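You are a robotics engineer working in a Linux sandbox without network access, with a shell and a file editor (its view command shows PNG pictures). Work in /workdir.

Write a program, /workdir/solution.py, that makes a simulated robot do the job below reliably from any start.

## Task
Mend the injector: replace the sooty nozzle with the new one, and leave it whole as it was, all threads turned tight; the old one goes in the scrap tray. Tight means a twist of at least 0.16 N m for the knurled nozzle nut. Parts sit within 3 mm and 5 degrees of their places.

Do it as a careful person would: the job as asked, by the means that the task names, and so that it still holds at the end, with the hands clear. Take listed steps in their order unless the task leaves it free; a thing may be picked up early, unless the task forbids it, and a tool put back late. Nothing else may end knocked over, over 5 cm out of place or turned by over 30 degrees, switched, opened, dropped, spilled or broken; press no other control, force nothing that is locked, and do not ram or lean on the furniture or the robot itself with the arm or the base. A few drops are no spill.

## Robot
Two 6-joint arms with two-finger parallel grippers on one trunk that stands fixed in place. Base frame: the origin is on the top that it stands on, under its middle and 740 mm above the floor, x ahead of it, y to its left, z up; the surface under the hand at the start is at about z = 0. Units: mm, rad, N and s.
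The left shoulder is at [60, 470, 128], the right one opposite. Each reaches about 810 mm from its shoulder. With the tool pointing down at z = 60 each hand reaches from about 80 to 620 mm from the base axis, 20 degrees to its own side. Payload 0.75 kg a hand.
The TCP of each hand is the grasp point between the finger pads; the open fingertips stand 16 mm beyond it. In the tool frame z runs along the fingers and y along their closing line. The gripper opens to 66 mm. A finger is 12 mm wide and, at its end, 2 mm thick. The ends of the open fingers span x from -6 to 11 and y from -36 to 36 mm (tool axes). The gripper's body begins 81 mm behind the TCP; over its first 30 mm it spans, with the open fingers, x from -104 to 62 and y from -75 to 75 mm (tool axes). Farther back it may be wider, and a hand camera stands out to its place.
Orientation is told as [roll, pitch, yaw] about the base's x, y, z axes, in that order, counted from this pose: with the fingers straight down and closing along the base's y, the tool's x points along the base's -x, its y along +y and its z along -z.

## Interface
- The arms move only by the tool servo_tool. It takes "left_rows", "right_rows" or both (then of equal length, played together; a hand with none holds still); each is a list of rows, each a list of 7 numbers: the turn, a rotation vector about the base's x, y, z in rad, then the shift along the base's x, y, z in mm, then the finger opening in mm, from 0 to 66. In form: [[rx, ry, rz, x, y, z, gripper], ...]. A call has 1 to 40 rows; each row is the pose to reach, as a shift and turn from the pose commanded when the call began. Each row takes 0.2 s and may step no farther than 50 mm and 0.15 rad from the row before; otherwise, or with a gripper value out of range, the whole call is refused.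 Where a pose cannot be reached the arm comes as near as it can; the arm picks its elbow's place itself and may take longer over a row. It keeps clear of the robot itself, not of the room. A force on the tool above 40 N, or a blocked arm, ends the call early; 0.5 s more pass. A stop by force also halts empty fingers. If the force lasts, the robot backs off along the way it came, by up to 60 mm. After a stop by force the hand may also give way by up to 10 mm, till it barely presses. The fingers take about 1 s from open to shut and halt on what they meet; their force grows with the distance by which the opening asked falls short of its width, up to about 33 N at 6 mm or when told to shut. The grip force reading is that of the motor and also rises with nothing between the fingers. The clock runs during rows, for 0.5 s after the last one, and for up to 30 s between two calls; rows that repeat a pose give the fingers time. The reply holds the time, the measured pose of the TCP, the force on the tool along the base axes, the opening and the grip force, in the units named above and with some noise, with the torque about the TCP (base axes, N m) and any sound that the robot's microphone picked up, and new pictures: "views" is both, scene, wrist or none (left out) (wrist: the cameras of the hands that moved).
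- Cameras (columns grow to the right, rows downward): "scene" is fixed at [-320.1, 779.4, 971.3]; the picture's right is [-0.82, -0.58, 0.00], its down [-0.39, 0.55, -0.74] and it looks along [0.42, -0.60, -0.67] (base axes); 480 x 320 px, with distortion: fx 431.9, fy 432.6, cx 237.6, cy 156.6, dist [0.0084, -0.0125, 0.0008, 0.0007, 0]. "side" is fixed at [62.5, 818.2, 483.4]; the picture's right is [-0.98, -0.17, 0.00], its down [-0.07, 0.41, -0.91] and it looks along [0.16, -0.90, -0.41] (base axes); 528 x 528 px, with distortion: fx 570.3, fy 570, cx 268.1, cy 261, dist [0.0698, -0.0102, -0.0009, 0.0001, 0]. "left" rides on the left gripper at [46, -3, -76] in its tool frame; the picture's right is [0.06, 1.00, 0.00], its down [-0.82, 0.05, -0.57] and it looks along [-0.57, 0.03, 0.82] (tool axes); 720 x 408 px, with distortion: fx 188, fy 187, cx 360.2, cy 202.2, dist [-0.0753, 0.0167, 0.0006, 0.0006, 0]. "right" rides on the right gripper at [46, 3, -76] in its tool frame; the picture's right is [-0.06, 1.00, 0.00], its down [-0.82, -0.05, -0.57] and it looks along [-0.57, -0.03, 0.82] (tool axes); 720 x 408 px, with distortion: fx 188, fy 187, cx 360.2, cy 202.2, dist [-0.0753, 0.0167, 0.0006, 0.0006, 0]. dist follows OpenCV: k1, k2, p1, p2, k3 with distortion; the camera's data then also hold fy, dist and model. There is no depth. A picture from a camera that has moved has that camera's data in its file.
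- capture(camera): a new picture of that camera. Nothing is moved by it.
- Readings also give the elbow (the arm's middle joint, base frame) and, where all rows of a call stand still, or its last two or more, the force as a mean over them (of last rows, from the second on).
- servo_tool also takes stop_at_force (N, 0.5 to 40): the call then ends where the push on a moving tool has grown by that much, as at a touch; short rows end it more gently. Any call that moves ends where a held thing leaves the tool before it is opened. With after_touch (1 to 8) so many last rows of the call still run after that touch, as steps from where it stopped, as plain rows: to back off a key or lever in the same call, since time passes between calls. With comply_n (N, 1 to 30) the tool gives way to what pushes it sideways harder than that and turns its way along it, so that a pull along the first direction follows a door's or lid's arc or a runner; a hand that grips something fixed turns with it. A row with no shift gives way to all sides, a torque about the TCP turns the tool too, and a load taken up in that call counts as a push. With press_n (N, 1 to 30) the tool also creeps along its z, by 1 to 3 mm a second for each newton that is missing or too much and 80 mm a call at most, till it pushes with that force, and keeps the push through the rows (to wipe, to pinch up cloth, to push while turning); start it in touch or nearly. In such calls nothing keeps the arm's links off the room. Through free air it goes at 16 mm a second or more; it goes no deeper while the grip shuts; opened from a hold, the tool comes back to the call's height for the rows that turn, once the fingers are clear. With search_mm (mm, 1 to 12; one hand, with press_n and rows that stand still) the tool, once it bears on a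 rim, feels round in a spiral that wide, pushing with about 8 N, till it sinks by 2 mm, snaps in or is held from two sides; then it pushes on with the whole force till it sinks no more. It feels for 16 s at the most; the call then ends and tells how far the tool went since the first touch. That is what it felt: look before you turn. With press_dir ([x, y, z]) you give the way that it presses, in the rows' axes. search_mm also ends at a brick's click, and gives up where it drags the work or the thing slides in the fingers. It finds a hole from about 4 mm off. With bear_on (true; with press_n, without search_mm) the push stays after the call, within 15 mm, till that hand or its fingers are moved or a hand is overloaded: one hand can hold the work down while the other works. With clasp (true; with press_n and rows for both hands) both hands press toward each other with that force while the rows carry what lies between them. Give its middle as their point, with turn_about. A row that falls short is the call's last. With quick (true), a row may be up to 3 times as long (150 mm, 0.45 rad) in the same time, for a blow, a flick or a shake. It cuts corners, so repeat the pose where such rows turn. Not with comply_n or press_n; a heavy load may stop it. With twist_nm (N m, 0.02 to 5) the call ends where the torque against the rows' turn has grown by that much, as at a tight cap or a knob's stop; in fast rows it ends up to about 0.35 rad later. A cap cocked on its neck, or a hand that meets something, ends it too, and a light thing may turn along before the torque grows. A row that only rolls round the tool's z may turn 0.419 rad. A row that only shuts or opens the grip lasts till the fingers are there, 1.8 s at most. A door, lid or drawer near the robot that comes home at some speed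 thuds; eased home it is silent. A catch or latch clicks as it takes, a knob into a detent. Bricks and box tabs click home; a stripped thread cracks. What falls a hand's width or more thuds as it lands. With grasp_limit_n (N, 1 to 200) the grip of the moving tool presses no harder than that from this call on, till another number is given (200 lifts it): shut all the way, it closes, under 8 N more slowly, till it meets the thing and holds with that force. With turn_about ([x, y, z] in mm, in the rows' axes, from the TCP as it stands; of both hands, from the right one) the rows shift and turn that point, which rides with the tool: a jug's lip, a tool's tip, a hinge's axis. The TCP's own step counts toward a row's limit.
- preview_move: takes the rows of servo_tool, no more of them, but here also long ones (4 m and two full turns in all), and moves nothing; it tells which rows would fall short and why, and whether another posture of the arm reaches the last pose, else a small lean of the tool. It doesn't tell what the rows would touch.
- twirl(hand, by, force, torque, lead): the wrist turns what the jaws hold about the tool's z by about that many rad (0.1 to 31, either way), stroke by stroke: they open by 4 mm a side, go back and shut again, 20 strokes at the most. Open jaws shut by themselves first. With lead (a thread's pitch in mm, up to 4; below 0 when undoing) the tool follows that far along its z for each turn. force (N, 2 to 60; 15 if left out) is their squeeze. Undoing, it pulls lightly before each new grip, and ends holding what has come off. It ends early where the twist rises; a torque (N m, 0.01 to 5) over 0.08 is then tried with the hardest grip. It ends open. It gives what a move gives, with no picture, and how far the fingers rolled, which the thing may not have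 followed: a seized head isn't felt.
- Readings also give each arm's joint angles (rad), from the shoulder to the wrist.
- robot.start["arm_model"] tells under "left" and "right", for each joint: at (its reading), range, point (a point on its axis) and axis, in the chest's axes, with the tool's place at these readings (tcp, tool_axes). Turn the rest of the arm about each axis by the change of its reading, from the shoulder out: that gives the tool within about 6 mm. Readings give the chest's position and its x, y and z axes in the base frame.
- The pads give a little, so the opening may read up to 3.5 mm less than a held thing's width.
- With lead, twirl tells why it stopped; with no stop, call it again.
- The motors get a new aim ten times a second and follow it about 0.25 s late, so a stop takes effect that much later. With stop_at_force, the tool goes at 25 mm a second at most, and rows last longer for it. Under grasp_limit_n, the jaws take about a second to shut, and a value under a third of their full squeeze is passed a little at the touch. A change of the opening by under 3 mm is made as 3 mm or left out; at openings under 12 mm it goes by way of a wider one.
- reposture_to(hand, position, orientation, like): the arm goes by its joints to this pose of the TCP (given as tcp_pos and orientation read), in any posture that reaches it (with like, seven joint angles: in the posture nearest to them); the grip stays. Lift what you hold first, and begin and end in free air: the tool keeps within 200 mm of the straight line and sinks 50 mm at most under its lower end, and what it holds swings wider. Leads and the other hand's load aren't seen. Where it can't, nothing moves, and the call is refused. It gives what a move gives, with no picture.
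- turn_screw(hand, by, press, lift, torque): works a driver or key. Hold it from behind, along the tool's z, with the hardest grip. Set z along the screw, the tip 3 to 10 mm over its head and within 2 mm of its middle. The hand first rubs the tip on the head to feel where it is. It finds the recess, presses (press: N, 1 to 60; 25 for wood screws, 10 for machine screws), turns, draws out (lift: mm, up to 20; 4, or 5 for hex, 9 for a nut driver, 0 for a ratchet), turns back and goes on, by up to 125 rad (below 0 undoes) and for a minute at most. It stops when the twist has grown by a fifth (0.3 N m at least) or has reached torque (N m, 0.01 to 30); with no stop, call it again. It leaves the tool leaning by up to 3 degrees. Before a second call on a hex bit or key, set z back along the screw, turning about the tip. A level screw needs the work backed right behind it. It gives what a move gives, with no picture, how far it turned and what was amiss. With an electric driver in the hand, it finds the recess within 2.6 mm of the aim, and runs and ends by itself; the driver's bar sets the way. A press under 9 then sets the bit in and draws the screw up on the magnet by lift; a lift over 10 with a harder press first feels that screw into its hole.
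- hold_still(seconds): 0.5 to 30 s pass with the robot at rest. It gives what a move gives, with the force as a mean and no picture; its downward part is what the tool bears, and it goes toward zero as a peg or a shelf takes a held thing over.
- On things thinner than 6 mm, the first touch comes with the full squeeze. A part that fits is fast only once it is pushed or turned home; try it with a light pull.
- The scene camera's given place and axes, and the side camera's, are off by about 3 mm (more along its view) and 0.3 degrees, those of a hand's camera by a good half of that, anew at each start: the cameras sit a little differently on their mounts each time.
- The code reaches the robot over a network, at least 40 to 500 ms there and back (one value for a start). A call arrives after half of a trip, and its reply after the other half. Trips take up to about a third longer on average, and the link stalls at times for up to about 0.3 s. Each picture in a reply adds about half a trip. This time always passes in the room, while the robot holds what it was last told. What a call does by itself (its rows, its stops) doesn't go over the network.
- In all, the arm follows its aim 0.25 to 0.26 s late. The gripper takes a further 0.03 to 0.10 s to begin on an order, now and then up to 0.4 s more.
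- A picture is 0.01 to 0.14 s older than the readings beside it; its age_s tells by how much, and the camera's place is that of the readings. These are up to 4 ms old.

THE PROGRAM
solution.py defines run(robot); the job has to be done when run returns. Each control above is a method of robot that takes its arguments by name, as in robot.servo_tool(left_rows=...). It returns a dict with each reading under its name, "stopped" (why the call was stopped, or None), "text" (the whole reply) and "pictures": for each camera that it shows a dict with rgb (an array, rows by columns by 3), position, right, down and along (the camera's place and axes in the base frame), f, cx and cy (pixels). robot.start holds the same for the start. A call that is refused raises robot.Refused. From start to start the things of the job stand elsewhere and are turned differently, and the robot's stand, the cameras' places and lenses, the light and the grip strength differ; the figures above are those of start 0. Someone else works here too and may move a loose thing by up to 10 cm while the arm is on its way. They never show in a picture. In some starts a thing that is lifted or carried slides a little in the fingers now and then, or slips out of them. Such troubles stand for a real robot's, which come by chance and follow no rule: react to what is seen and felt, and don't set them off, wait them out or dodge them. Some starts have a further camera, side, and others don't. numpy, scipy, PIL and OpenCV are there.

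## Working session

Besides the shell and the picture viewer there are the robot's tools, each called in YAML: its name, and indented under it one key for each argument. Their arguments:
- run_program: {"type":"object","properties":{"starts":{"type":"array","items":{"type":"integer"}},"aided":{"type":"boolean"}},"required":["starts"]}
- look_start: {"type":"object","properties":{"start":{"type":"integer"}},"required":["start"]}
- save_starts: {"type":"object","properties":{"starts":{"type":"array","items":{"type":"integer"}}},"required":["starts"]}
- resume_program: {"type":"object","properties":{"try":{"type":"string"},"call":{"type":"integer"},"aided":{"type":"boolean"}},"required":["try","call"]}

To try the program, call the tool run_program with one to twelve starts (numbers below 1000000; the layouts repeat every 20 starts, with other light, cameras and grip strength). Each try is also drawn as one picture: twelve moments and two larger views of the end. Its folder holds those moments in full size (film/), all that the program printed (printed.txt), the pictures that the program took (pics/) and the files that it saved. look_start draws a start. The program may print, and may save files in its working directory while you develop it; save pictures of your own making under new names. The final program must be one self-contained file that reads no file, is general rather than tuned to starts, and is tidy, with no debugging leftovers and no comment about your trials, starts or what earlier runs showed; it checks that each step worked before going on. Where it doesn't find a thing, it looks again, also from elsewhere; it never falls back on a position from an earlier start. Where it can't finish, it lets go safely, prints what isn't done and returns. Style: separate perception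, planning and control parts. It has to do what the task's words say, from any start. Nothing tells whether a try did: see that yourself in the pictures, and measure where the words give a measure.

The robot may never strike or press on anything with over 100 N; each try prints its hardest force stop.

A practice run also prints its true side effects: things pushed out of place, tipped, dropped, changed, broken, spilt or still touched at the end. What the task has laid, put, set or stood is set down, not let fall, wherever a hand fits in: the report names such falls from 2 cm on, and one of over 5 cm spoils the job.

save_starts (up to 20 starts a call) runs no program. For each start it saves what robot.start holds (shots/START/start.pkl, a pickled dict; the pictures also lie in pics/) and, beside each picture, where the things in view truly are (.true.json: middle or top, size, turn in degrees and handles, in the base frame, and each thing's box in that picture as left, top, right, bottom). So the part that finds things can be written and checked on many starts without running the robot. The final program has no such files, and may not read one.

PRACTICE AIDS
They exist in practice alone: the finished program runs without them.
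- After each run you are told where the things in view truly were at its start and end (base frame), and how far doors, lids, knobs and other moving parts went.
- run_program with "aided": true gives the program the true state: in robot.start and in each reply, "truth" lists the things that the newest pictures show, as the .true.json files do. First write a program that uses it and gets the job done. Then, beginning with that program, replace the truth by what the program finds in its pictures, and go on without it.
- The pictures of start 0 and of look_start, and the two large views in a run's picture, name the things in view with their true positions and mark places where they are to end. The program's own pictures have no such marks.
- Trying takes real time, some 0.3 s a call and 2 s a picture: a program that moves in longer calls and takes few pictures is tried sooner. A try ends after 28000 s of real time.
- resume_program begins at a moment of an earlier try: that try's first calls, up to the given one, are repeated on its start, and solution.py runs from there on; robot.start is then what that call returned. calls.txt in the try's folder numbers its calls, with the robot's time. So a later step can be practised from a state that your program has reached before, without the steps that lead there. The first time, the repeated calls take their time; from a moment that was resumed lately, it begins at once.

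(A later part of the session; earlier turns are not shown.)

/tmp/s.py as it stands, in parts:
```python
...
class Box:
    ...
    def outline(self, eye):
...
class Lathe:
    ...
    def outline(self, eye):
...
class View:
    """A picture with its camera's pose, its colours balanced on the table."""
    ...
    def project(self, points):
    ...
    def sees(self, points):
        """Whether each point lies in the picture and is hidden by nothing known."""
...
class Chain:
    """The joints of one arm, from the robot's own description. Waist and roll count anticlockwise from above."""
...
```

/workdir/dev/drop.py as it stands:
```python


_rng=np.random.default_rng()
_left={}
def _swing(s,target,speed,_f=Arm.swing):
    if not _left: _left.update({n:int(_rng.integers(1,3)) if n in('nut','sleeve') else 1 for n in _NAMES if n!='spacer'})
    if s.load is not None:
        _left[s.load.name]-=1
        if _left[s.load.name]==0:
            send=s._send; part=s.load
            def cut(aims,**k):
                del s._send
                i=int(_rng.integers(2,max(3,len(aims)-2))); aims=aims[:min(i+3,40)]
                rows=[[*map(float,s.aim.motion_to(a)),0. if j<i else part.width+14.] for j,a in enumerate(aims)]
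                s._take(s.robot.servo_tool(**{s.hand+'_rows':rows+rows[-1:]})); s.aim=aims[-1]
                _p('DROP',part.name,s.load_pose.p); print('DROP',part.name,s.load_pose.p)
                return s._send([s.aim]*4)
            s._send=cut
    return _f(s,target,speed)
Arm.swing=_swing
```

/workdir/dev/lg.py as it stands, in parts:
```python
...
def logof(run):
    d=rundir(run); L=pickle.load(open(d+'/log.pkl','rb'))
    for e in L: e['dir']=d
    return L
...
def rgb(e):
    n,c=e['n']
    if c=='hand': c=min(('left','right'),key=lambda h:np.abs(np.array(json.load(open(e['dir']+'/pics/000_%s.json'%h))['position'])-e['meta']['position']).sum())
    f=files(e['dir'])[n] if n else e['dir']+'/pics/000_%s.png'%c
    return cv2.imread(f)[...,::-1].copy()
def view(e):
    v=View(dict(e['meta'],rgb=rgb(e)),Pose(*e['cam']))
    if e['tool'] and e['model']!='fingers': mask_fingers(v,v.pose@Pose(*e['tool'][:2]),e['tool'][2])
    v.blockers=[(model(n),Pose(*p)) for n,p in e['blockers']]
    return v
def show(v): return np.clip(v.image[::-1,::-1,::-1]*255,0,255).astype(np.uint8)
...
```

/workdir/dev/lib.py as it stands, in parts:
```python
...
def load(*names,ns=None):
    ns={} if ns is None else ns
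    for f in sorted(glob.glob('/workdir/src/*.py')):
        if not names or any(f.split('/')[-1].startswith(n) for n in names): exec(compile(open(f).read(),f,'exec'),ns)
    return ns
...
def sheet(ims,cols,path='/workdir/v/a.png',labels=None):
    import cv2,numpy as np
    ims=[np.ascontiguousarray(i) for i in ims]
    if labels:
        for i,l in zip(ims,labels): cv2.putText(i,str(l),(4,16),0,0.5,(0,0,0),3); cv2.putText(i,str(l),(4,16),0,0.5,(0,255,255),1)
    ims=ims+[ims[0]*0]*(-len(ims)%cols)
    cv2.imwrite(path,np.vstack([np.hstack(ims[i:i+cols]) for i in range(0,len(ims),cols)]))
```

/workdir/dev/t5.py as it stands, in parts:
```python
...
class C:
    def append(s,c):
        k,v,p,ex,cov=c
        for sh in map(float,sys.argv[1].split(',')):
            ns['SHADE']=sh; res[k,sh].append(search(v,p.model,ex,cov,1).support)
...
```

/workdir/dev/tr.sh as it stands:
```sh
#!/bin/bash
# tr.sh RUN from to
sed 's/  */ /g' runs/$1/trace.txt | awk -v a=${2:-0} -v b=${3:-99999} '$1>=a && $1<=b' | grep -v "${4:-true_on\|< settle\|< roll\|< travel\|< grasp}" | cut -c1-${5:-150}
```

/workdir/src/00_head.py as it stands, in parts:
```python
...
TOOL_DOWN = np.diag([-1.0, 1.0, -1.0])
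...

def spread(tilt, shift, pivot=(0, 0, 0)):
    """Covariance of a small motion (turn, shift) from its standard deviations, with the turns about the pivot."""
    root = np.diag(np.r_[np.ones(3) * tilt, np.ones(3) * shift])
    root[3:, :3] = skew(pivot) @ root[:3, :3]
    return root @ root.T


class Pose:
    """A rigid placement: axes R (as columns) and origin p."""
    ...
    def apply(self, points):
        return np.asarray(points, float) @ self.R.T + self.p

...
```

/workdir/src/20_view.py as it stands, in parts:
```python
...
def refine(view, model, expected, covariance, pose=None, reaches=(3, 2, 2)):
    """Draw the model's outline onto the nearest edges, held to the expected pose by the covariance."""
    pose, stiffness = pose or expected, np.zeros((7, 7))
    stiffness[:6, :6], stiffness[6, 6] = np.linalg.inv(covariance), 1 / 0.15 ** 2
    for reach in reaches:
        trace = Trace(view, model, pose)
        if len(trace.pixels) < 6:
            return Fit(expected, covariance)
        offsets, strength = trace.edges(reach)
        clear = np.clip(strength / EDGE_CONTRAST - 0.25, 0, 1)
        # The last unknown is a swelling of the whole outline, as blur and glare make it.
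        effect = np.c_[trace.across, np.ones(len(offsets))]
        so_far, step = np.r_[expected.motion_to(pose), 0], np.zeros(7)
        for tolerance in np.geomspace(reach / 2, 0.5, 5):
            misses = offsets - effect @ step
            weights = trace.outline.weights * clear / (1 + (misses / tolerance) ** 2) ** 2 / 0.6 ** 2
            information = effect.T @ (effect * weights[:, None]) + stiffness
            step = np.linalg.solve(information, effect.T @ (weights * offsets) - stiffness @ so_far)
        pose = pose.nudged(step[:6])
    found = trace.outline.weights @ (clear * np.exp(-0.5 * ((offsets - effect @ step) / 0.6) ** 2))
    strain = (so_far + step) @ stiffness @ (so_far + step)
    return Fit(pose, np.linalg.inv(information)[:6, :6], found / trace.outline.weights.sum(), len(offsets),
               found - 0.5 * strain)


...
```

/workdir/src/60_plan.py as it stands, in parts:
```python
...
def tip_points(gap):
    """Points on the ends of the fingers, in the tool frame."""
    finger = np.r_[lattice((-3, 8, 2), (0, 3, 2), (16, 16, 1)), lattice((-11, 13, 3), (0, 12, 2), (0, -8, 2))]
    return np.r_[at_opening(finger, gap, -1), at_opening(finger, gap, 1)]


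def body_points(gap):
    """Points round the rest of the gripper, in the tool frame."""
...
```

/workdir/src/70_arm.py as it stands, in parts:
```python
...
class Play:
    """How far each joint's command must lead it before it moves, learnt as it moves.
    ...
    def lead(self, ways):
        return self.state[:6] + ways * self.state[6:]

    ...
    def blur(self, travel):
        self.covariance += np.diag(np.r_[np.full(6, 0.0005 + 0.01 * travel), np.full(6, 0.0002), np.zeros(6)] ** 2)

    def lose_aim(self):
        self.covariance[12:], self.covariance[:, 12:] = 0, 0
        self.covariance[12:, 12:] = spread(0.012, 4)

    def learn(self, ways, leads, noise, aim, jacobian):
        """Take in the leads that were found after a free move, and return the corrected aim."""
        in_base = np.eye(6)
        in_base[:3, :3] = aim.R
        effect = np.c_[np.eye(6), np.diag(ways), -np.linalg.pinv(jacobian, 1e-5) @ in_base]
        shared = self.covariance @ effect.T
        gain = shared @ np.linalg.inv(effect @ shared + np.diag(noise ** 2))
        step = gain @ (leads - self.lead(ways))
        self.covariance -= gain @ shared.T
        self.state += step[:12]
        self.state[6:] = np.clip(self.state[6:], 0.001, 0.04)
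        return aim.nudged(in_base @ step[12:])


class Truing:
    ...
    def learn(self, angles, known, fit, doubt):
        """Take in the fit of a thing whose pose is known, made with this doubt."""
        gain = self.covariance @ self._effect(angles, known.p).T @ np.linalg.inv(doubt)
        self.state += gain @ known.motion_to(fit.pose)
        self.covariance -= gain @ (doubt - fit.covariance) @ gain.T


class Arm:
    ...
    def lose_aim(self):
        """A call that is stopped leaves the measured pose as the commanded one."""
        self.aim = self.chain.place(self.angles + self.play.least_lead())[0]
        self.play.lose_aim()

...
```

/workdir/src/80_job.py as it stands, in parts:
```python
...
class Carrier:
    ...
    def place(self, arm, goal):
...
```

View /workdir/runs/023_start60/film.png

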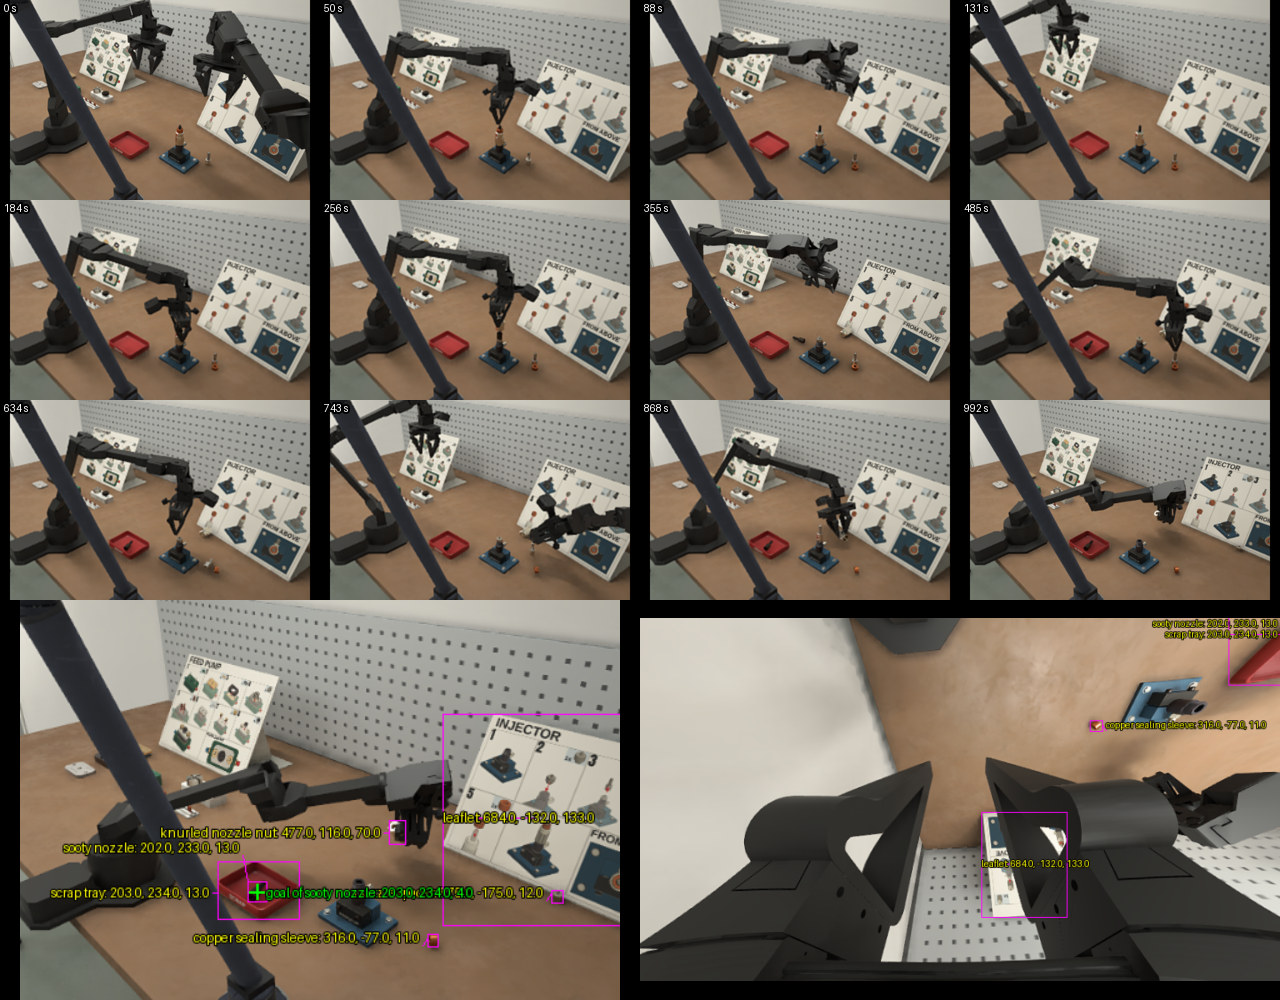

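```bash
cd /workdir; dev/tr.sh 023_start60 807 905 'xxxx' 190; echo; dev/tr.sh 023_start60 540 580 'xxxx' 190
```

```text
 807 c419 #1823 true_on vise sup 0.91 n 148 d [-0.4 -0.1 -0.1] [ 0. 0.1 -0. ] 
 807 c419 #1824 spot new nozzle sup 0.76 n 134 d [ 0. -0.2 0.5] [ 0.1 0.1 -0. ] foot [268.1 51.4 94.5] err [-0.3 -0.5 0.5] tilt 0.1/0
 807 c419 > carry nut cost 141 left lean -20 goal [386.2 28.7 14.5] [0.3 1. 0. ]
 807 c419 > pick left nut 
 818 c421 < travel 2 calls None p [458.1 79.2 72.9] q6 -2.16 miss [-0.2 0.7 -1. ] [ 0.4 -0.1 -0.1] F [0.9, 0.3, 3.8] gap 53.2
 818 c422 #1825 true_on vise sup 0.91 n 114 d [ 0.5 0.4 -0.2] [-0.3 -0.2 -0.1] 
 818 c422 #1826 spot nut sup 0.70 n 105 d [ 0.1 -0. 0.5] [ 0. -0. -0.2] foot [484.4 80. 15.9] err [-0. 2. 0.9] tilt 90.0/90
 821 c424 #1827 true_on vise sup 0.92 n 62 d [ 0.1 0.5 -0.3] [-0. -0.1 -0.1] 
 821 c424 #1828 spot nut sup 0.70 n 105 d [-0.2 0.3 -0.2] [-0. 0. 0.] foot [484.2 80.3 15.7] err [-0.3 2.3 0.7] tilt 90.0/90
 824 c426 < slide 2 calls 1.00 p [457.9 80.4 23.1] q6 -2.13 miss [-0.1 -0.3 2. ] [-0.4 -0. 0.4] F [0.2, -2.2, 3.7] gap 53.2
 836 c436 < settle 10 calls None p [457.1 81. 24.6] q6 -2.12 miss [ 0.7 -0.8 0.5] [-0.2 -0.1 0.1] F [10.6, -11.4, -0.9] gap 53.2
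 836 c437 #1829 true_on vise sup 0.93 n 33 d [ 0.2 0. -0.1] [ 0. -0. 0.] 
 836 c437 #1830 spot nut sup 0.73 n 105 d [ 0.1 0.2 -0.3] [ 0. -0.1 -0. ] foot [484.2 80.5 15.3] err [-0.2 2.5 0.3] tilt 90.1/90
 839 c438 < grasp 1 calls None p [456.4 80.9 24.9] q6 -2.12 F [3.8, -3.5, 0.1] gap 27.8
 839 c438 > lift left
 841 c440 #1831 true_on vise sup 0.93 n 65 d [-0.1 0.5 -0.3] [ 0. -0.1 -0.1] 
 841 c440 #1832 true_hold nut sup 0.65 n 79 d [ 0.1 -0. -0.9] [ 0. -0.9 0.1] foot [482.3 82.4 55.3] err [-1.2 1.3 -0.8] tilt 90.1/89
 841 c440 > place left [386.2 28.7 14.5]
 841 c440 > bring left [386.2 28.7 14.5] 34.00
 861 c444 < travel 4 calls None p [394.8 51.8 61.7] q6 1.97 miss [-1.5 3.1 -2.6] [0.7 0.8 0.1] F [1.2, -0.6, 4.0] gap 27.8
 862 c446 #1833 true_on vise sup 0.87 n 125 d [1. 0.3 0.8] [-0.2 0.1 0. ] 
 862 c446 #1834 true_hold nut sup 0.66 n 79 d [-0.2 -0.8 -0.7] [ 0. -0. -0.1] foot [382. 28.5 47.6] err [-0.1 1.8 0.2] tilt 88.7/89
 868 c450 < settle 4 calls None p [394.2 55.2 57.1] q6 1.95 miss [-1. 0.7 1.2] [ 0.4 0. -0.2] F [6.0, -7.1, -5.9] gap 27.8
 870 c451 STOP stopped in row 6 (left hand): the force on the tool passed its limit at 40 N (the readings are from after the stop); the commanded pose is now the measured one
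 870 c451 !! place Mishap('the left hand met something')
 870 c451 > set_down left
 870 c451 > place left [383.3 29.7 14.5]
 870 c451 > bring left [383.3 29.7 14.5] 34.00
 874 c453 STOP stopped in row 5 (left hand): the force on the tool passed its limit at 40 N (the readings are from after the stop); the commanded pose is now the measured one
 874 c453 !! travel Mishap('the left hand met something')
 874 c453 > set_down left
 874 c453 > place left [383.3 29.7 14.5]
 874 c453 > bring left [383.3 29.7 14.5] 34.00
 877 c455 STOP stopped in row 3 (left hand): the force on the tool passed its limit at 40 N (the readings are from after the stop); the commanded pose is now the measured one
 877 c455 !! travel Mishap('the left hand met something')
 877 c455 > set_down left
 877 c455 > place left [383.3 29.7 14.5]
 877 c455 > bring left [383.3 29.7 14.5] 34.00
 884 c458 STOP stopped in row 3 (left hand): the force on the tool passed its limit at 40 N (the readings are from after the stop); the commanded pose is now the measured one
 884 c458 !! travel Mishap('the left hand met something')
 884 c458 > set_down left
 884 c458 > place left [383.3 29.7 14.5]
 884 c458 > bring left [383.3 29.7 14.5] 34.00
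 890 c461 < travel 3 calls None p [382.8 71. 49.1] q6 1.83 miss [ 11. -15.4 9.4] [-2.7 -0.6 0.3] F [12.7, -12.6, -2.7] gap 27.8
 892 c463 #1835 true_on vise sup 0.87 n 149 d [0.6 0.5 0.7] [-0.1 0.1 0.1] 
 892 c463 #1836 true_hold nut sup 0.55 n 80 d [-0.9 -1.8 0.9] [ 0.2 -0.1 0. ] foot [392.2 22. 50.8] err [-0.1 1.3 -4.1] tilt 89.9/82
 904 c472 STOP stopped in row 4 (left hand): the force on the tool passed its limit at 40 N (the readings are from after the stop); the commanded pose is now the measured one

 540 c273 < travel 1 calls None p [267.6 51.3 135.3] q6 -0.01 miss [ 0.8 -0.9 -0.5] [ 0.3 -0. 0.3] F [7.0, -14.8, -0.4] gap 66.0
 540 c274 #1501 true_on vise sup 0.90 n 171 d [ 0.5 0.2 -0.2] [ 0.1 -0.1 0. ] 
 540 c274 #1502 spot spacer sup 0.75 n 62 d [-0.2 0.3 0.5] [ 0. 0. -0.] foot [267. 52.9 86.3] tilt 0.0
 540 c274 > carry new nozzle cost 222 right lean -0 goal [382.7 15.5 9.5] [-0.3 -1. 0. ]
 540 c274 > pick right new nozzle 
 549 c276 < travel 2 calls None p [248.1 402.2 328.1] q6 0.35 miss [ 1.9 -2.2 -8.1] [ 0.2 1.7 -0.1] F [7.5, -3.5, 7.0] gap 66.0
 558 c278 < travel 2 calls None p [329.3 -46.2 61.1] q6 2.34 miss [-0.8 -0.3 -0.3] [ 0. 0. -0.2] F [1.1, 2.6, 4.5] gap 33.0
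 558 c279 #1503 true_on vise sup 0.87 n 45 d [-0.3 -0.1 0.3] [ 0.1 -0.1 0.2] 
 558 c279 #1504 spot new nozzle sup 0.60 n 166 d [-1.2 0.7 -0.4] [ 0. -0. 0.] foot [295.9 -51.9 8.4] tilt 90.0
 561 c281 #1505 true_on vise sup 0.84 n 37 d [-0.4 -0.1 0.3] [ 0.1 -0.1 0.1] 
 561 c281 #1506 spot new nozzle sup 0.50 n 164 d [-0.7 -0.4 -0.3] [ 0. -0. 0.5] foot [295.1 -52.3 8.2] tilt 90.0
 567 c285 < slide 4 calls 0.00 p [329.9 -43.4 27.4] q6 2.35 miss [-3.6 -2.6 -9.3] [-1. 1. -0.2] F [2.7, 5.5, 13.0] gap 33.0
 576 c293 STOP stopped in row 2 (right hand): the force on the tool passed its limit at 40 N (the readings are from after the stop); the commanded pose is now the measured one
 579 c295 < settle 10 calls None p [327.4 -45.8 19.1] q6 2.35 miss [-1. -0.1 -0.9] [ 0.2 -0.1 -0.2] F [4.6, 6.9, 2.0] gap 33.0
 579 c296 #1507 true_on vise sup 0.74 n 31 d [-0.6 -0.2 0.2] [-0. -0. 0.1] 
 579 c296 #1508 spot new nozzle sup 0.22 n 168 d [-1.3 0.8 0.6] [ 0. -0. 0.6] foot [293.8 -51.5 8.8] err [ 0.8 -8.8 -1.2] tilt 90.0/90
 579 c296 !! pick Mishap('the new nozzle is not in its place')
 579 c296 > recover new nozzle
 579 c296 > find new nozzle 
 579 c296 > overview right 
```

```bash
cd /workdir; ls runs/023_start60/film/; cd dev; python3 - <<'E'
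from lg import *
import glob
L=logof('023_start60'); ims=[cv2.resize(show(view(L[i])),(720,408)) for i in (1833,1505)]
fs=sorted(glob.glob(L[0]['dir']+'/film/*'))
ims+=[cv2.resize(cv2.imread(fs[i]),(720,408+72))[36:-36] for i in (10,8)]
sheet(ims,2)
E
```

```text
00_0s.png
01_50s.png
02_88s.png
03_131s.png
04_184s.png
05_256s.png
06_355s.png
07_485s.png
08_634s.png
09_743s.png
10_868s.png
11_992s.png
```

View /workdir/v/a.png

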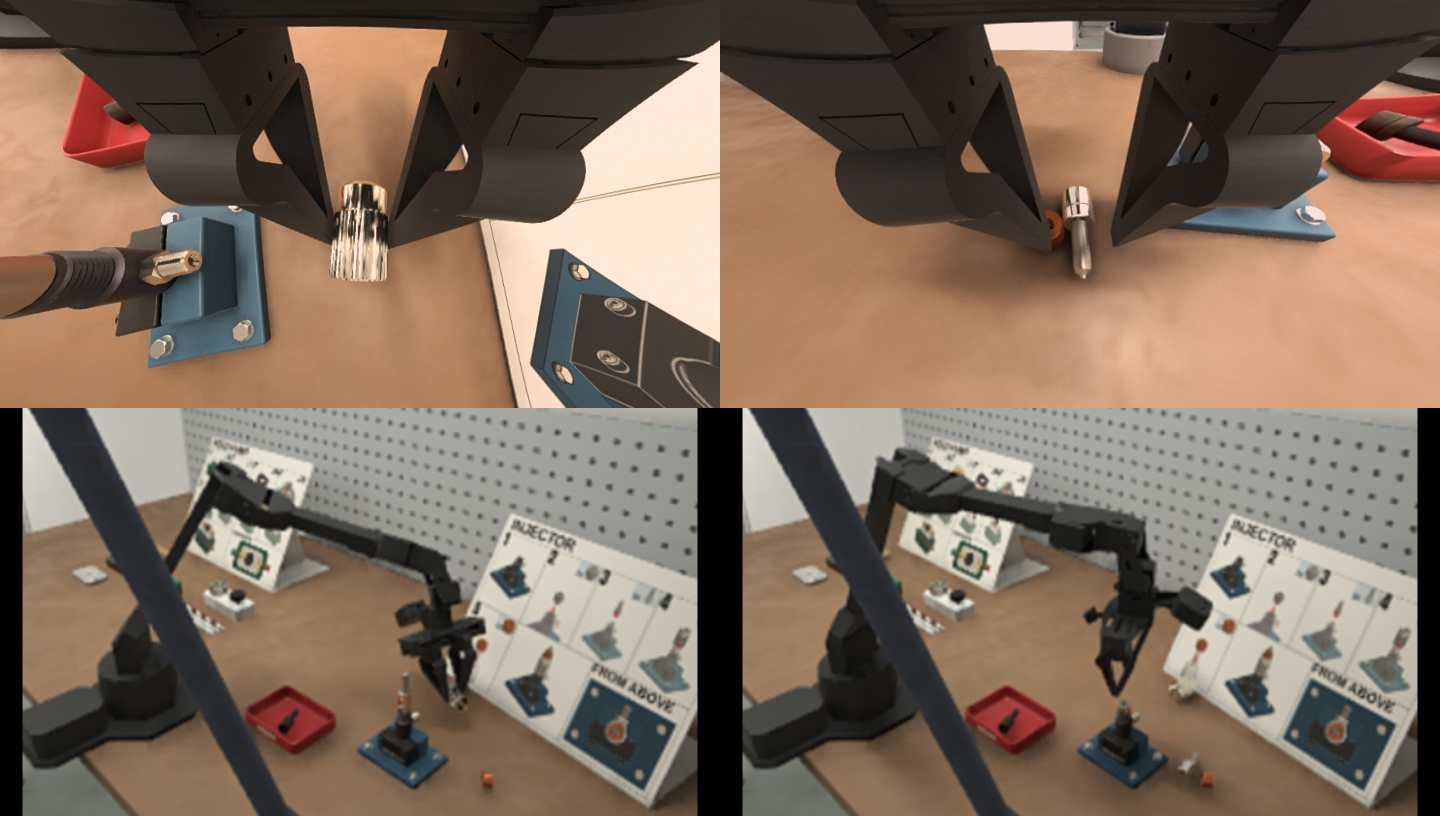

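```bash
cd /workdir/dev; cat > t7.py <<'E'
from lg import *
from scipy.spatial.transform import Rotation
ims=[]
for k in map(int,sys.argv[1:]):
    st=pickle.load(open('/workdir/shots/%d/start.pkl'%k,'rb'))
    for cam in ('scene','side'):
        if cam not in st['pictures']: continue
        v=View(st['pictures'][cam])
        for h in ('left','right'):
            T=Pose(Rotation.from_euler('xyz',st[h+'_orientation']).as_matrix()@TOOL_DOWN,st[h+'_tcp_pos'])
            P=T.apply(np.r_[body_points(66),tip_points(66)]); u=v.project(P)
            if v.sees(P).mean()<0.6: continue
            c=(u.min(0)+u.max(0))/2; hh=(u.max(0)-u.min(0)).max()/2*1.2; size=400; z=size/(2*hh)
            M=np.array([[z,0,size/2-c[0]*z],[0,z,size/2-c[1]*z]])
            im=cv2.warpAffine(np.uint8(np.clip((v.rgb[...,::-1]/255.)**0.55*255,0,255)),M,(size,size),flags=cv2.INTER_CUBIC)
            for q in u*z+M[:,2]: cv2.circle(im,(int(q[0]),int(q[1])),1,(0,255,0),-1)
            ims.append(im)
print(len(ims)); sheet(ims[:12],4)
E
python3 t7.py 0 1 2 3 4 5 6 7 8 9
```

```text
39
```

View /workdir/v/a.png

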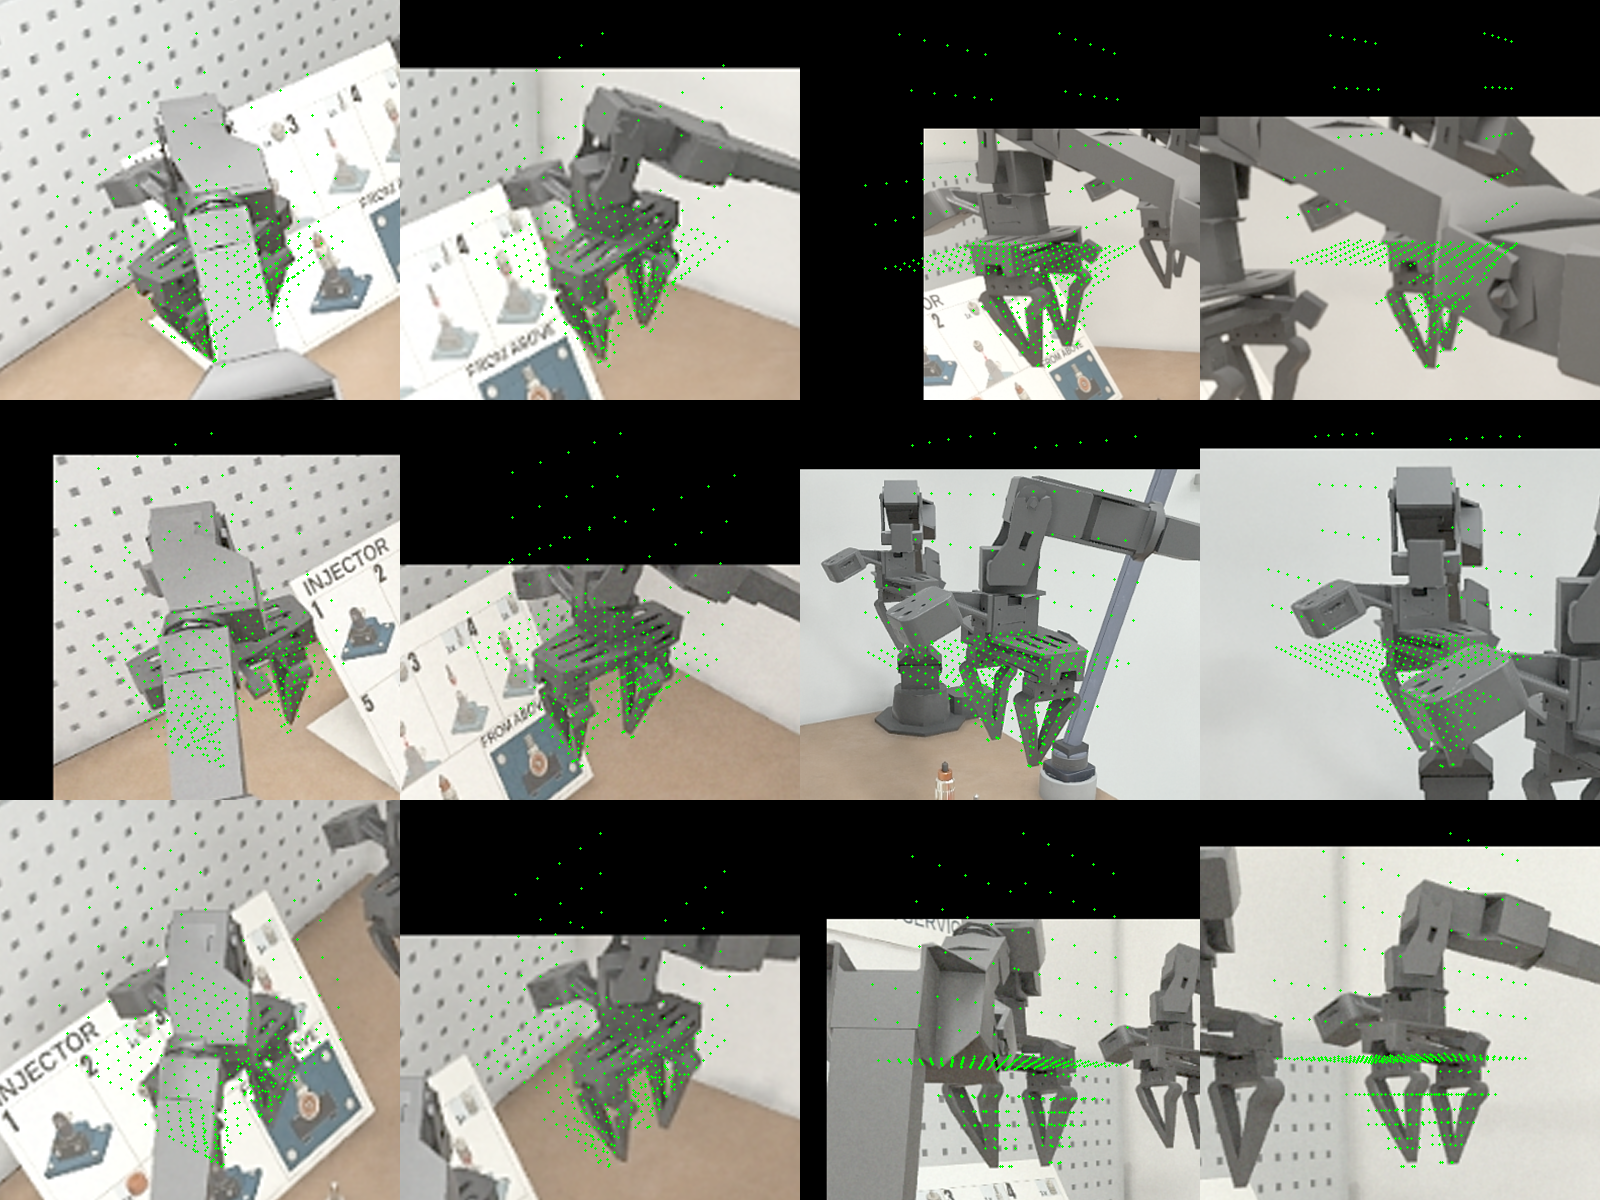

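```bash
cd /workdir; cat > solution.py <<'E'
def run(robot):
    print(robot.start['text'][:1500])
    for c in ('scene','side','left'):
        try: robot.capture(camera=c)
        except robot.Refused as e: print(e)
E
```

```text
(no output)
```

resume_program:
  try: "023_start60"
  call: 451
  aided: true

```text
start 60: the program ran to its end; ended at 871 s after 3 calls; force stops 2, the hardest at 40 N; side effects: ij nut is still touched; picture: runs/024_start60/film.png
truly, at the start (base frame, mm): new nozzle middle [330.0, -35.0, 27.0], turned -24.0 degrees; copper sealing sleeve middle [275.0, 50.0, 127.0], turned -90.0 degrees; knurled nozzle nut middle [275.0, 50.0, 97.0], turned -90.0 degrees; sooty nozzle middle [275.0, 50.0, 121.0], turned -90.0 degrees; scrap top [203.0, 234.0, 4.0], turned -89.0 degrees; scrap tray middle [203.0, 234.0, 13.0], turned -89.0 degrees; leaflet middle [566.0, -75.0, 133.0], turned -100.0 degrees
truly, at the end (base frame, mm): nozzle spacer middle [275.0, 50.0, 90.0], turned -90.0 degrees; new nozzle middle [276.0, 50.0, 121.0], turned 91.0 degrees; copper sealing sleeve middle [316.0, -77.0, 11.0], turned -133.0 degrees; knurled nozzle nut middle [284.0, 168.0, 15.0], turned -14.0 degrees; sooty nozzle middle [202.0, 233.0, 13.0], turned -68.0 degrees; scrap top [203.0, 234.0, 4.0], turned -89.0 degrees; scrap tray middle [203.0, 234.0, 13.0], turned -89.0 degrees; leaflet middle [566.0, -75.0, 133.0], turned -100.0 degrees
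time_s: 869.6
left_tcp_pos: [285.9, 167.2, 18.2]
left_orientation: [0.354, 0.16, 1.421]
left_force: [-0.4, 1.4, 1.9]
left_torque: [-0.17, -0.23, 0.11]
left_finger_gap: 28.0
left_gripper_force: 32.9
left_joint angles: [0.759, 0.398, 0.0, 1.812, 0.358, 1.169, 1.97]
left_elbow: [184.0, 352.0, 382.1]
right_tcp_pos: [249.3, -402.7, 328.9]
right_orientation: [0.026, -0.058, -0.004]
right_force: [-1.0, 0.3, -0.1]
right_torque: [-0.02, -0.01, 0.03]
right_finger_gap: 33.2
right_gripper_force: 0.0
right_joint angles: [0.337, -0.499, 0.0, 1.7, 0.005, 1.878, 0.34]
right_elbow: [-26.1, -500.1, 419.9]
left joints allow a turn about the tool's z of: [4.887, -1.047]
chest position: [0.0, 0.2, 128.0]
chest axes: [[1.0, 0.0, 0.0], [0.0, 1.0, 0.0], [0.0, 0.0, 1.0]]
stops so far: 2, the hardest at 40 N
stopped in row 6 (left hand): the force on the tool passed its limit at 40 N (the readings are from after the stop); the commanded pose is now the measured one
```

```bash
cd /workdir; ls runs/023_start60 runs/024_start60; sed -n '440,453p' runs/023_start60/calls.txt; cat > solution.py <<'E'
def run(robot):
    print(robot.start['text'][:420])
E
```

```text
runs/023_start60:
calls.txt
chart.npz
film
film.png
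log.pkl
pics
printed.txt
solution.py
trace.txt

runs/024_start60:
calls.txt
film
film.png
pics
printed.txt
solution.py
440 841.4 s capture
441 844.3 s servo_tool
442 853.1 s servo_tool
443 858.6 s servo_tool
444 860.8 s servo_tool
445 861.9 s servo_tool
446 862.2 s capture
447 864.1 s servo_tool
448 865.3 s servo_tool
449 866.5 s servo_tool
450 867.7 s servo_tool
451 869.6 s servo_tool
452 871.9 s servo_tool
453 873.6 s servo_tool
```

resume_program:
  try: "023_start60"
  call: 450

```text
start 60: the program ran to its end; ended at 868 s after 0 calls; force stops 1, the hardest at 40 N; side effects: ij nut is still touched; picture: runs/025_start60/film.png
truly, at the start (base frame, mm): new nozzle middle [330.0, -35.0, 27.0], turned -24.0 degrees; copper sealing sleeve middle [275.0, 50.0, 127.0], turned -90.0 degrees; knurled nozzle nut middle [275.0, 50.0, 97.0], turned -90.0 degrees; sooty nozzle middle [275.0, 50.0, 121.0], turned -90.0 degrees; scrap top [203.0, 234.0, 4.0], turned -89.0 degrees; scrap tray middle [203.0, 234.0, 13.0], turned -89.0 degrees; leaflet middle [566.0, -75.0, 133.0], turned -100.0 degrees
truly, at the end (base frame, mm): nozzle spacer middle [275.0, 50.0, 90.0], turned -90.0 degrees; new nozzle middle [276.0, 50.0, 121.0], turned 91.0 degrees; copper sealing sleeve middle [316.0, -77.0, 11.0], turned -133.0 degrees; knurled nozzle nut middle [401.0, 48.0, 47.0], turned -14.0 degrees; sooty nozzle middle [202.0, 233.0, 13.0], turned -68.0 degrees; scrap top [203.0, 234.0, 4.0], turned -89.0 degrees; leaflet middle [566.0, -75.0, 133.0], turned -100.0 degrees; scrap tray middle [203.0, 234.0, 13.0], turned -89.0 degrees
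time_s: 867.7
left_tcp_pos: [401.5, 49.0, 56.4]
left_orientation: [-0.026, 0.373, 1.32]
left_force: [6.5, -7.0, -5.0]
left_torque: [-0.14, -0.34, 0.08]
left_finger_gap: 27.8
left_gripper_force: 32.9
left_joint angles: [0.777, 0.586, 0.0, 1.335, 0.361, 1.031, 1.944]
left_elbow: [214.0, 319.0, 345.1]
right_tcp_pos: [249.3, -402.7, 328.8]
right_orientation: [0.026, -0.058, -0.004]
right_force: [-1.0, 0.3, -0.1]
right_to
```

```bash
cd /workdir/dev; cat > t8.py <<'E'
from lg import *
st=pickle.load(open('/workdir/shots/0/start.pkl','rb')); ch=Chain(st,'left'); rng=np.random.default_rng(0)
p=Play(); p.lose_aim()
for k in range(401):
    q=np.array([-0.8,0.4,1.3,0,1.4,0])+rng.normal(size=6)*[.2,.2,.2,.1,.2,1]; T,J=ch.place(q)
    ways=rng.integers(-1,2,6); p.blur(rng.random()*0.3)
    a=p.learn(ways,p.lead(ways)+rng.normal(size=6)*0.003,np.where(ways,0.0025,1),T,J)
    if k%40==0:
        C=p.covariance; d=np.sqrt(np.abs(np.diag(C))); N=C/np.outer(d,d)
        print(k,'asym %.1e'%np.abs(N-N.T).max(),'mineig %.2g'%np.linalg.eigvalsh((N+N.T)/2).min(),'sag %.3f'%np.abs(p.state[:6]).max(),'aim step %.2f'%np.linalg.norm(a.p-T.p))
E
python3 t8.py
```

```text
0 asym 1.1e-16 mineig 0.011 sag 0.008 aim step 0.83
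40 asym 2.6e-13 mineig 0.022 sag 0.021 aim step 0.09
80 asym 1.2e-10 mineig 0.024 sag 0.038 aim step 0.04
120 asym 3.9e-08 mineig 0.033 sag 0.033 aim step 0.05
160 asym 5.3e-06 mineig 0.071 sag 0.037 aim step 0.07
200 asym 1.1e-03 mineig 0.03 sag 0.056 aim step 0.00
240 asym 2.5e-01 mineig 0.03 sag 0.057 aim step 0.02
280 asym 1.5e+04 mineig -58 sag 0.606 aim step 0.06
320 asym 8.9e+07 mineig -1.4e+02 sag 0.603 aim step 0.13
360 asym 2.0e+08 mineig -32 sag 0.583 aim step 0.03
400 asym 4.5e+09 mineig -28 sag 1.976 aim step 0.09
```

```bash
cd /workdir
python3 - <<'E'
def sub(p,a,b,n=1):
    s=open(p).read(); assert s.count(a)>=1,(p,a); open(p,'w').write(s.replace(a,b))
sub('src/00_head.py','''def spread(''','''def symmetric(matrix):
    return (matrix + matrix.T) / 2


def spread(''')
sub('src/70_arm.py','''        gain = shared @ np.linalg.inv(effect @ shared + np.diag(noise ** 2))
        step = gain @ (leads - self.lead(ways))
        self.covariance -= gain @ shared.T
        self.state += step[:12]
        self.state[6:] = np.clip(self.state[6:], 0.001, 0.04)
''','''        surprise = leads - self.lead(ways)
        # A lead far beyond what friction explains comes from a touch, and teaches little.
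        noise = np.where(surprise ** 2 > 25 * (np.diag(effect @ shared) + noise ** 2), np.abs(surprise), noise)
        gain = shared @ np.linalg.inv(effect @ shared + np.diag(noise ** 2))
        step = gain @ surprise
        self.covariance = symmetric(self.covariance - gain @ shared.T)
        self.state = np.clip(self.state + step[:12], np.repeat([-0.05, 0.001], 6), np.repeat([0.05, 0.04], 6))
''')
sub('src/70_arm.py','''        self.covariance -= gain @ (doubt - fit.covariance) @ gain.T''','''        self.covariance = symmetric(self.covariance - gain @ (doubt - fit.covariance) @ gain.T)''')
sub('src/20_view.py','np.linalg.inv(information)[:6, :6], found / trace.outline.weights.sum(), len(offsets),\n               found','symmetric(np.linalg.inv(information)[:6, :6]), found / trace.outline.weights.sum(),\n               len(offsets), found')
E
cd dev; python3 t8.py | tail -2; cd ..; for r in 61 62 63; do echo == $r; dev/tr.sh 023_start$r 0 9999 | grep  'DROP\|!!\|carry\|identify\|recover\|STOP' | cut -c1-150 | sed 's/n [0-9]* d \[[^]]*\] \[[^]]*\]//'; done
```

```text
360 asym 0.0e+00 mineig 0.037 sag 0.050 aim step 0.00
400 asym 0.0e+00 mineig 0.098 sag 0.042 aim step 0.00
== 61
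 43 c16 #235 identify new nozzle sup 0.57  foot [203.1 1.7 -0.1] err [ 2.4 -4.3 -0.1] tilt 0.1/0
 43 c16 > carry sleeve cost 14 left lean -0 goal [370.1 138.4 0. ] [0. 0. 1.]
 170 c88 > carry nut cost 10 left lean -0 goal [386.7 50. 0. ] [0. 0. 1.]
 205 c111 DROP nut [375.1 48.9 149.5]
 207 c112 !! travel Mishap('the nut is not in the fingers')
 209 c113 > recover nut
 240 c125 #466 identify nut sup 0.66  foot [387.8 58. 14.1] err [ 0.2 6.7 -0.9] tilt 90.1/90
 251 c129 > carry sooty nozzle cost 1 left lean -0 goal [247.4 230.5 4. ] [0. 0. 1.]
 272 c147 DROP sooty nozzle [283.1 116.8 107.8]
 274 c148 !! travel Mishap('the sooty nozzle is not in the fingers')
 275 c149 > recover sooty nozzle
 302 c162 #722 identify sooty nozzle sup 0.82  foot [305.4 145.4 9.1] err [-3.5 0.7 -3.9] tilt 90.0/82
 308 c165 > carry sooty nozzle cost 157 left lean 20 goal [222.5 220.2 13.5] [0.9 0.4 0. ]
 381 c215 > carry new nozzle cost 2 left lean -0 goal [281.7 50. 94. ] [0. 0. 1.]
 407 c231 DROP new nozzle [231.7 8.4 138.9]
 408 c232 !! travel Mishap('the new nozzle is not in the fingers')
 410 c233 > recover new nozzle
 441 c245 #964 identify new nozzle sup 0.41  foot [208.4 -9.2 9.9] err [ 1. 16.6 -0.1] tilt 90.0/90
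 451 c249 #976 identify new nozzle sup 0.38  foot [440.5 127.5 9.1] err [216.8 108.8 -0.8] tilt 89.9/90
 462 c253 #988 identify new nozzle sup 0.42  foot [216. 11.5 8.4] err [ 3.3 -2.9 -1.5] tilt 89.9/90
 470 c257 #1000 identify new nozzle sup 0.25  foot [440.5 167.4 9.9] err [209.4 148.6 -0.1] tilt 90.0/90
 526 c281 #1253 identify new nozzle sup 0.40  foot [263.5 1.8 10.5] err [ 8.8 11.3 0.5] tilt 90.0/90
 536 c285 #1265 identify new nozzle sup 0.38  foot [493.5 96.3 9.1] err [239. 101. -0.9] tilt 90.0/90
 552 c289 #1277 identify new nozzle sup 0.03  foot [ 445.3 -288.2 9.5] err [ 241.2 -266.9 -0.5] tilt 90.0/90
 564 c293 #1289 identify new nozzle sup 0.47  foot [214.2 10.4 7.4] err [ 2.6 -3.3 -2.6] tilt 90.0/90
 571 c297 > carry new nozzle cost 187 right lean 50 goal [281.7 -75. 0. ] [0. 0. 1.]
 601 c315 STOP stopped in row 2 (right hand): the force on the tool passed its limit at 43 N (the readings are from after the stop); the commanded pos
 604 c318 STOP stopped in row 2 (right hand): the force on the tool passed its limit at 40 N (the readings are from after the stop); the commanded pos
 637 c339 > carry new nozzle cost 9 left lean 10 goal [281.7 50. 94. ] [0. 0. 1.]
 710 c393 > carry nut None
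 710 c393 !! carry Trouble('no hand can carry the nut')
== 62
 42 c15 #264 identify new nozzle sup 0.57  foot [313.5 -70.3 -0.2] err [ 2.3 9.8 -0.2] tilt 0.2/0
 42 c15 > carry sleeve cost 3 right lean -0 goal [276.3 19.4 0. ] [0. 0. 1.]
 66 c33 DROP sleeve [269.3 14.6 136.4]
 68 c34 !! travel Mishap('the sleeve is not in the fingers')
 69 c35 > recover sleeve
 93 c48 #499 identify sleeve sup 0.69  foot [236.6 -7.8 -0.7] err [-2.4 4.3 -0.7] tilt 0.1/0
 168 c93 > carry nut cost 2 right lean -0 goal [ 168.1 -168.1 0. ] [0. 0. 1.]
 214 c128 > carry sooty nozzle cost 14 left lean -0 goal [183.8 134.1 4. ] [0. 0. 1.]
 250 c153 DROP sooty nozzle [190.2 80.7 88.5]
 252 c154 !! travel Mishap('the sooty nozzle is not in the fingers')
 253 c155 > recover sooty nozzle
 284 c168 #767 identify sooty nozzle sup 0.93  foot [170.6 43.8 8.2] err [-6.2 -1.3 -1.8] tilt 89.9/90
 287 c170 > carry sooty nozzle None
 287 c170 !! carry Trouble('no hand can carry the sooty nozzle')
== 63
 42 c16 #251 identify new nozzle sup 0.53  foot [151.2 -84. -0.3] err [ 0.7 -5. -0.3] tilt 0.1/0
 42 c16 > carry sleeve cost 2 right lean -0 goal [ 243.5 -174. 0. ] [0. 0. 1.]
 158 c93 > carry nut cost 6 right lean -0 goal [ 349.6 -155.1 0. ] [0. 0. 1.]
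 202 c122 DROP nut [ 351.6 -155.9 188.7]
 204 c123 !! travel Mishap('the nut is not in the fingers')
 205 c124 > recover nut
 239 c136 #572 identify nut sup 0.67  foot [ 347.5 -147. 0.5] err [6. 5. 0.5] tilt 0.2/0
 247 c139 > carry sooty nozzle cost 14 right lean 10 goal [175.8 107.5 4. ] [0. 0. 1.]
 267 c157 DROP sooty nozzle [206.5 65.7 84.5]
 269 c158 !! travel Mishap('the sooty nozzle is not in the fingers')
 270 c159 > recover sooty nozzle
 294 c171 #837 identify sooty nozzle sup 0.46  foot [150.1 80.6 12.9] err [ -9.7 -8.4 -13.1] tilt 90.0/58
 302 c174 > carry new nozzle cost 1 right lean -0 goal [243.5 -49. 94. ] [0. 0. 1.]
 321 c187 DROP new nozzle [236.6 -51.9 124.4]
 322 c188 !! travel Mishap('the new nozzle is not in the fingers')
 324 c189 > recover new nozzle
 325 c191 #851 recover new nozzle sup 0.21  foot [243.3 -49.2 94.3] err [151.8 408.9 851.3] tilt 0.2/90
 359 c204 #1087 identify new nozzle sup 0.33  foot [ 491.1 -290.2 9.4] err [389.8 193. 739.4] tilt 90.0/90
 377 c209 #1099 identify new nozzle sup 0.46  foot [141.2 87.6 10. ] err [ 26.4 559.3 740. ] tilt 90.0/90
 382 c212 > carry new nozzle cost 261 left lean -10 goal [157.6 -30. 9.5] [-0.7 -0.7 0. ]
 413 c226 !! pick Mishap('the new nozzle is not in its place')
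 413 c226 > recover new nozzle
 451 c240 #1341 identify new nozzle sup 0.22  foot [ 495.6 -295.5 9.1] err [391.7 186.5 739.1] tilt 90.0/90
 462 c244 #1353 identify new nozzle sup 0.01  foot [ 399.3 -288.5 9.5] err [283.1 158.7 739.5] tilt 90.0/90
 470 c247 #1365 identify new nozzle sup 0.02  foot [298.1 301.3 9.3] err [230.6 771.7 739.3] tilt 90.0/90
 479 c250 #1377 identify new nozzle sup 0.02  foot [ 503. -407.4 9.5] err [437.1 59.3 739.5] tilt 90.0/90
 522 c266 #1613 identify new nozzle sup 0.30  foot [ 491.3 -290.2 9.9] err [389.8 193. 739.9] tilt 90.0/90
 542 c271 #1625 identify new nozzle sup 0.32  foot [361.8 15.5 9. ] err [258.4 497.7 739. ] tilt 90.0/90
 547 c273 #1637 identify new nozzle sup 0.28  foot [-18. -77.3 9.7] err [-92.5 401.8 739.8] tilt 90.0/90
 550 c275 #1649 identify new nozzle sup 0.32  foot [156. 61.2 9.7] err [ 57. 493.3 739.7] tilt 90.0/90
 595 c290 #1867 identify new nozzle sup 0.34  foot [-24.1 -37.8 9.6] err [-89.5 427.3 739.6] tilt 90.0/90
 608 c293 #1879 identify new nozzle sup 0.02  foot [418. 328.6 9.6] err [340.8 809.5 739.6] tilt 90.0/90
 624 c297 #1891 identify new nozzle sup 0.00  foot [ 467.2 -290.6 0. ] err [375.7 167.4 757. ] tilt 0.0/90
 639 c302 #1903 identify new nozzle sup 0.31  foot [140.3 72. 9.5] err [ 44.4 503.4 739.5] tilt 90.0/90
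 677 c316 #2139 identify new nozzle sup 0.26  foot [-8.4 6.8 9.7] err [-114.9 487.3 739.7] tilt 89.9/90
 688 c319 #2151 identify new nozzle sup 0.00  foot [ 336.6 -280.8 0. ] err [245.1 177.3 757. ] tilt 0.0/90
 688 c319 !! find Trouble('the new nozzle was not found')
```

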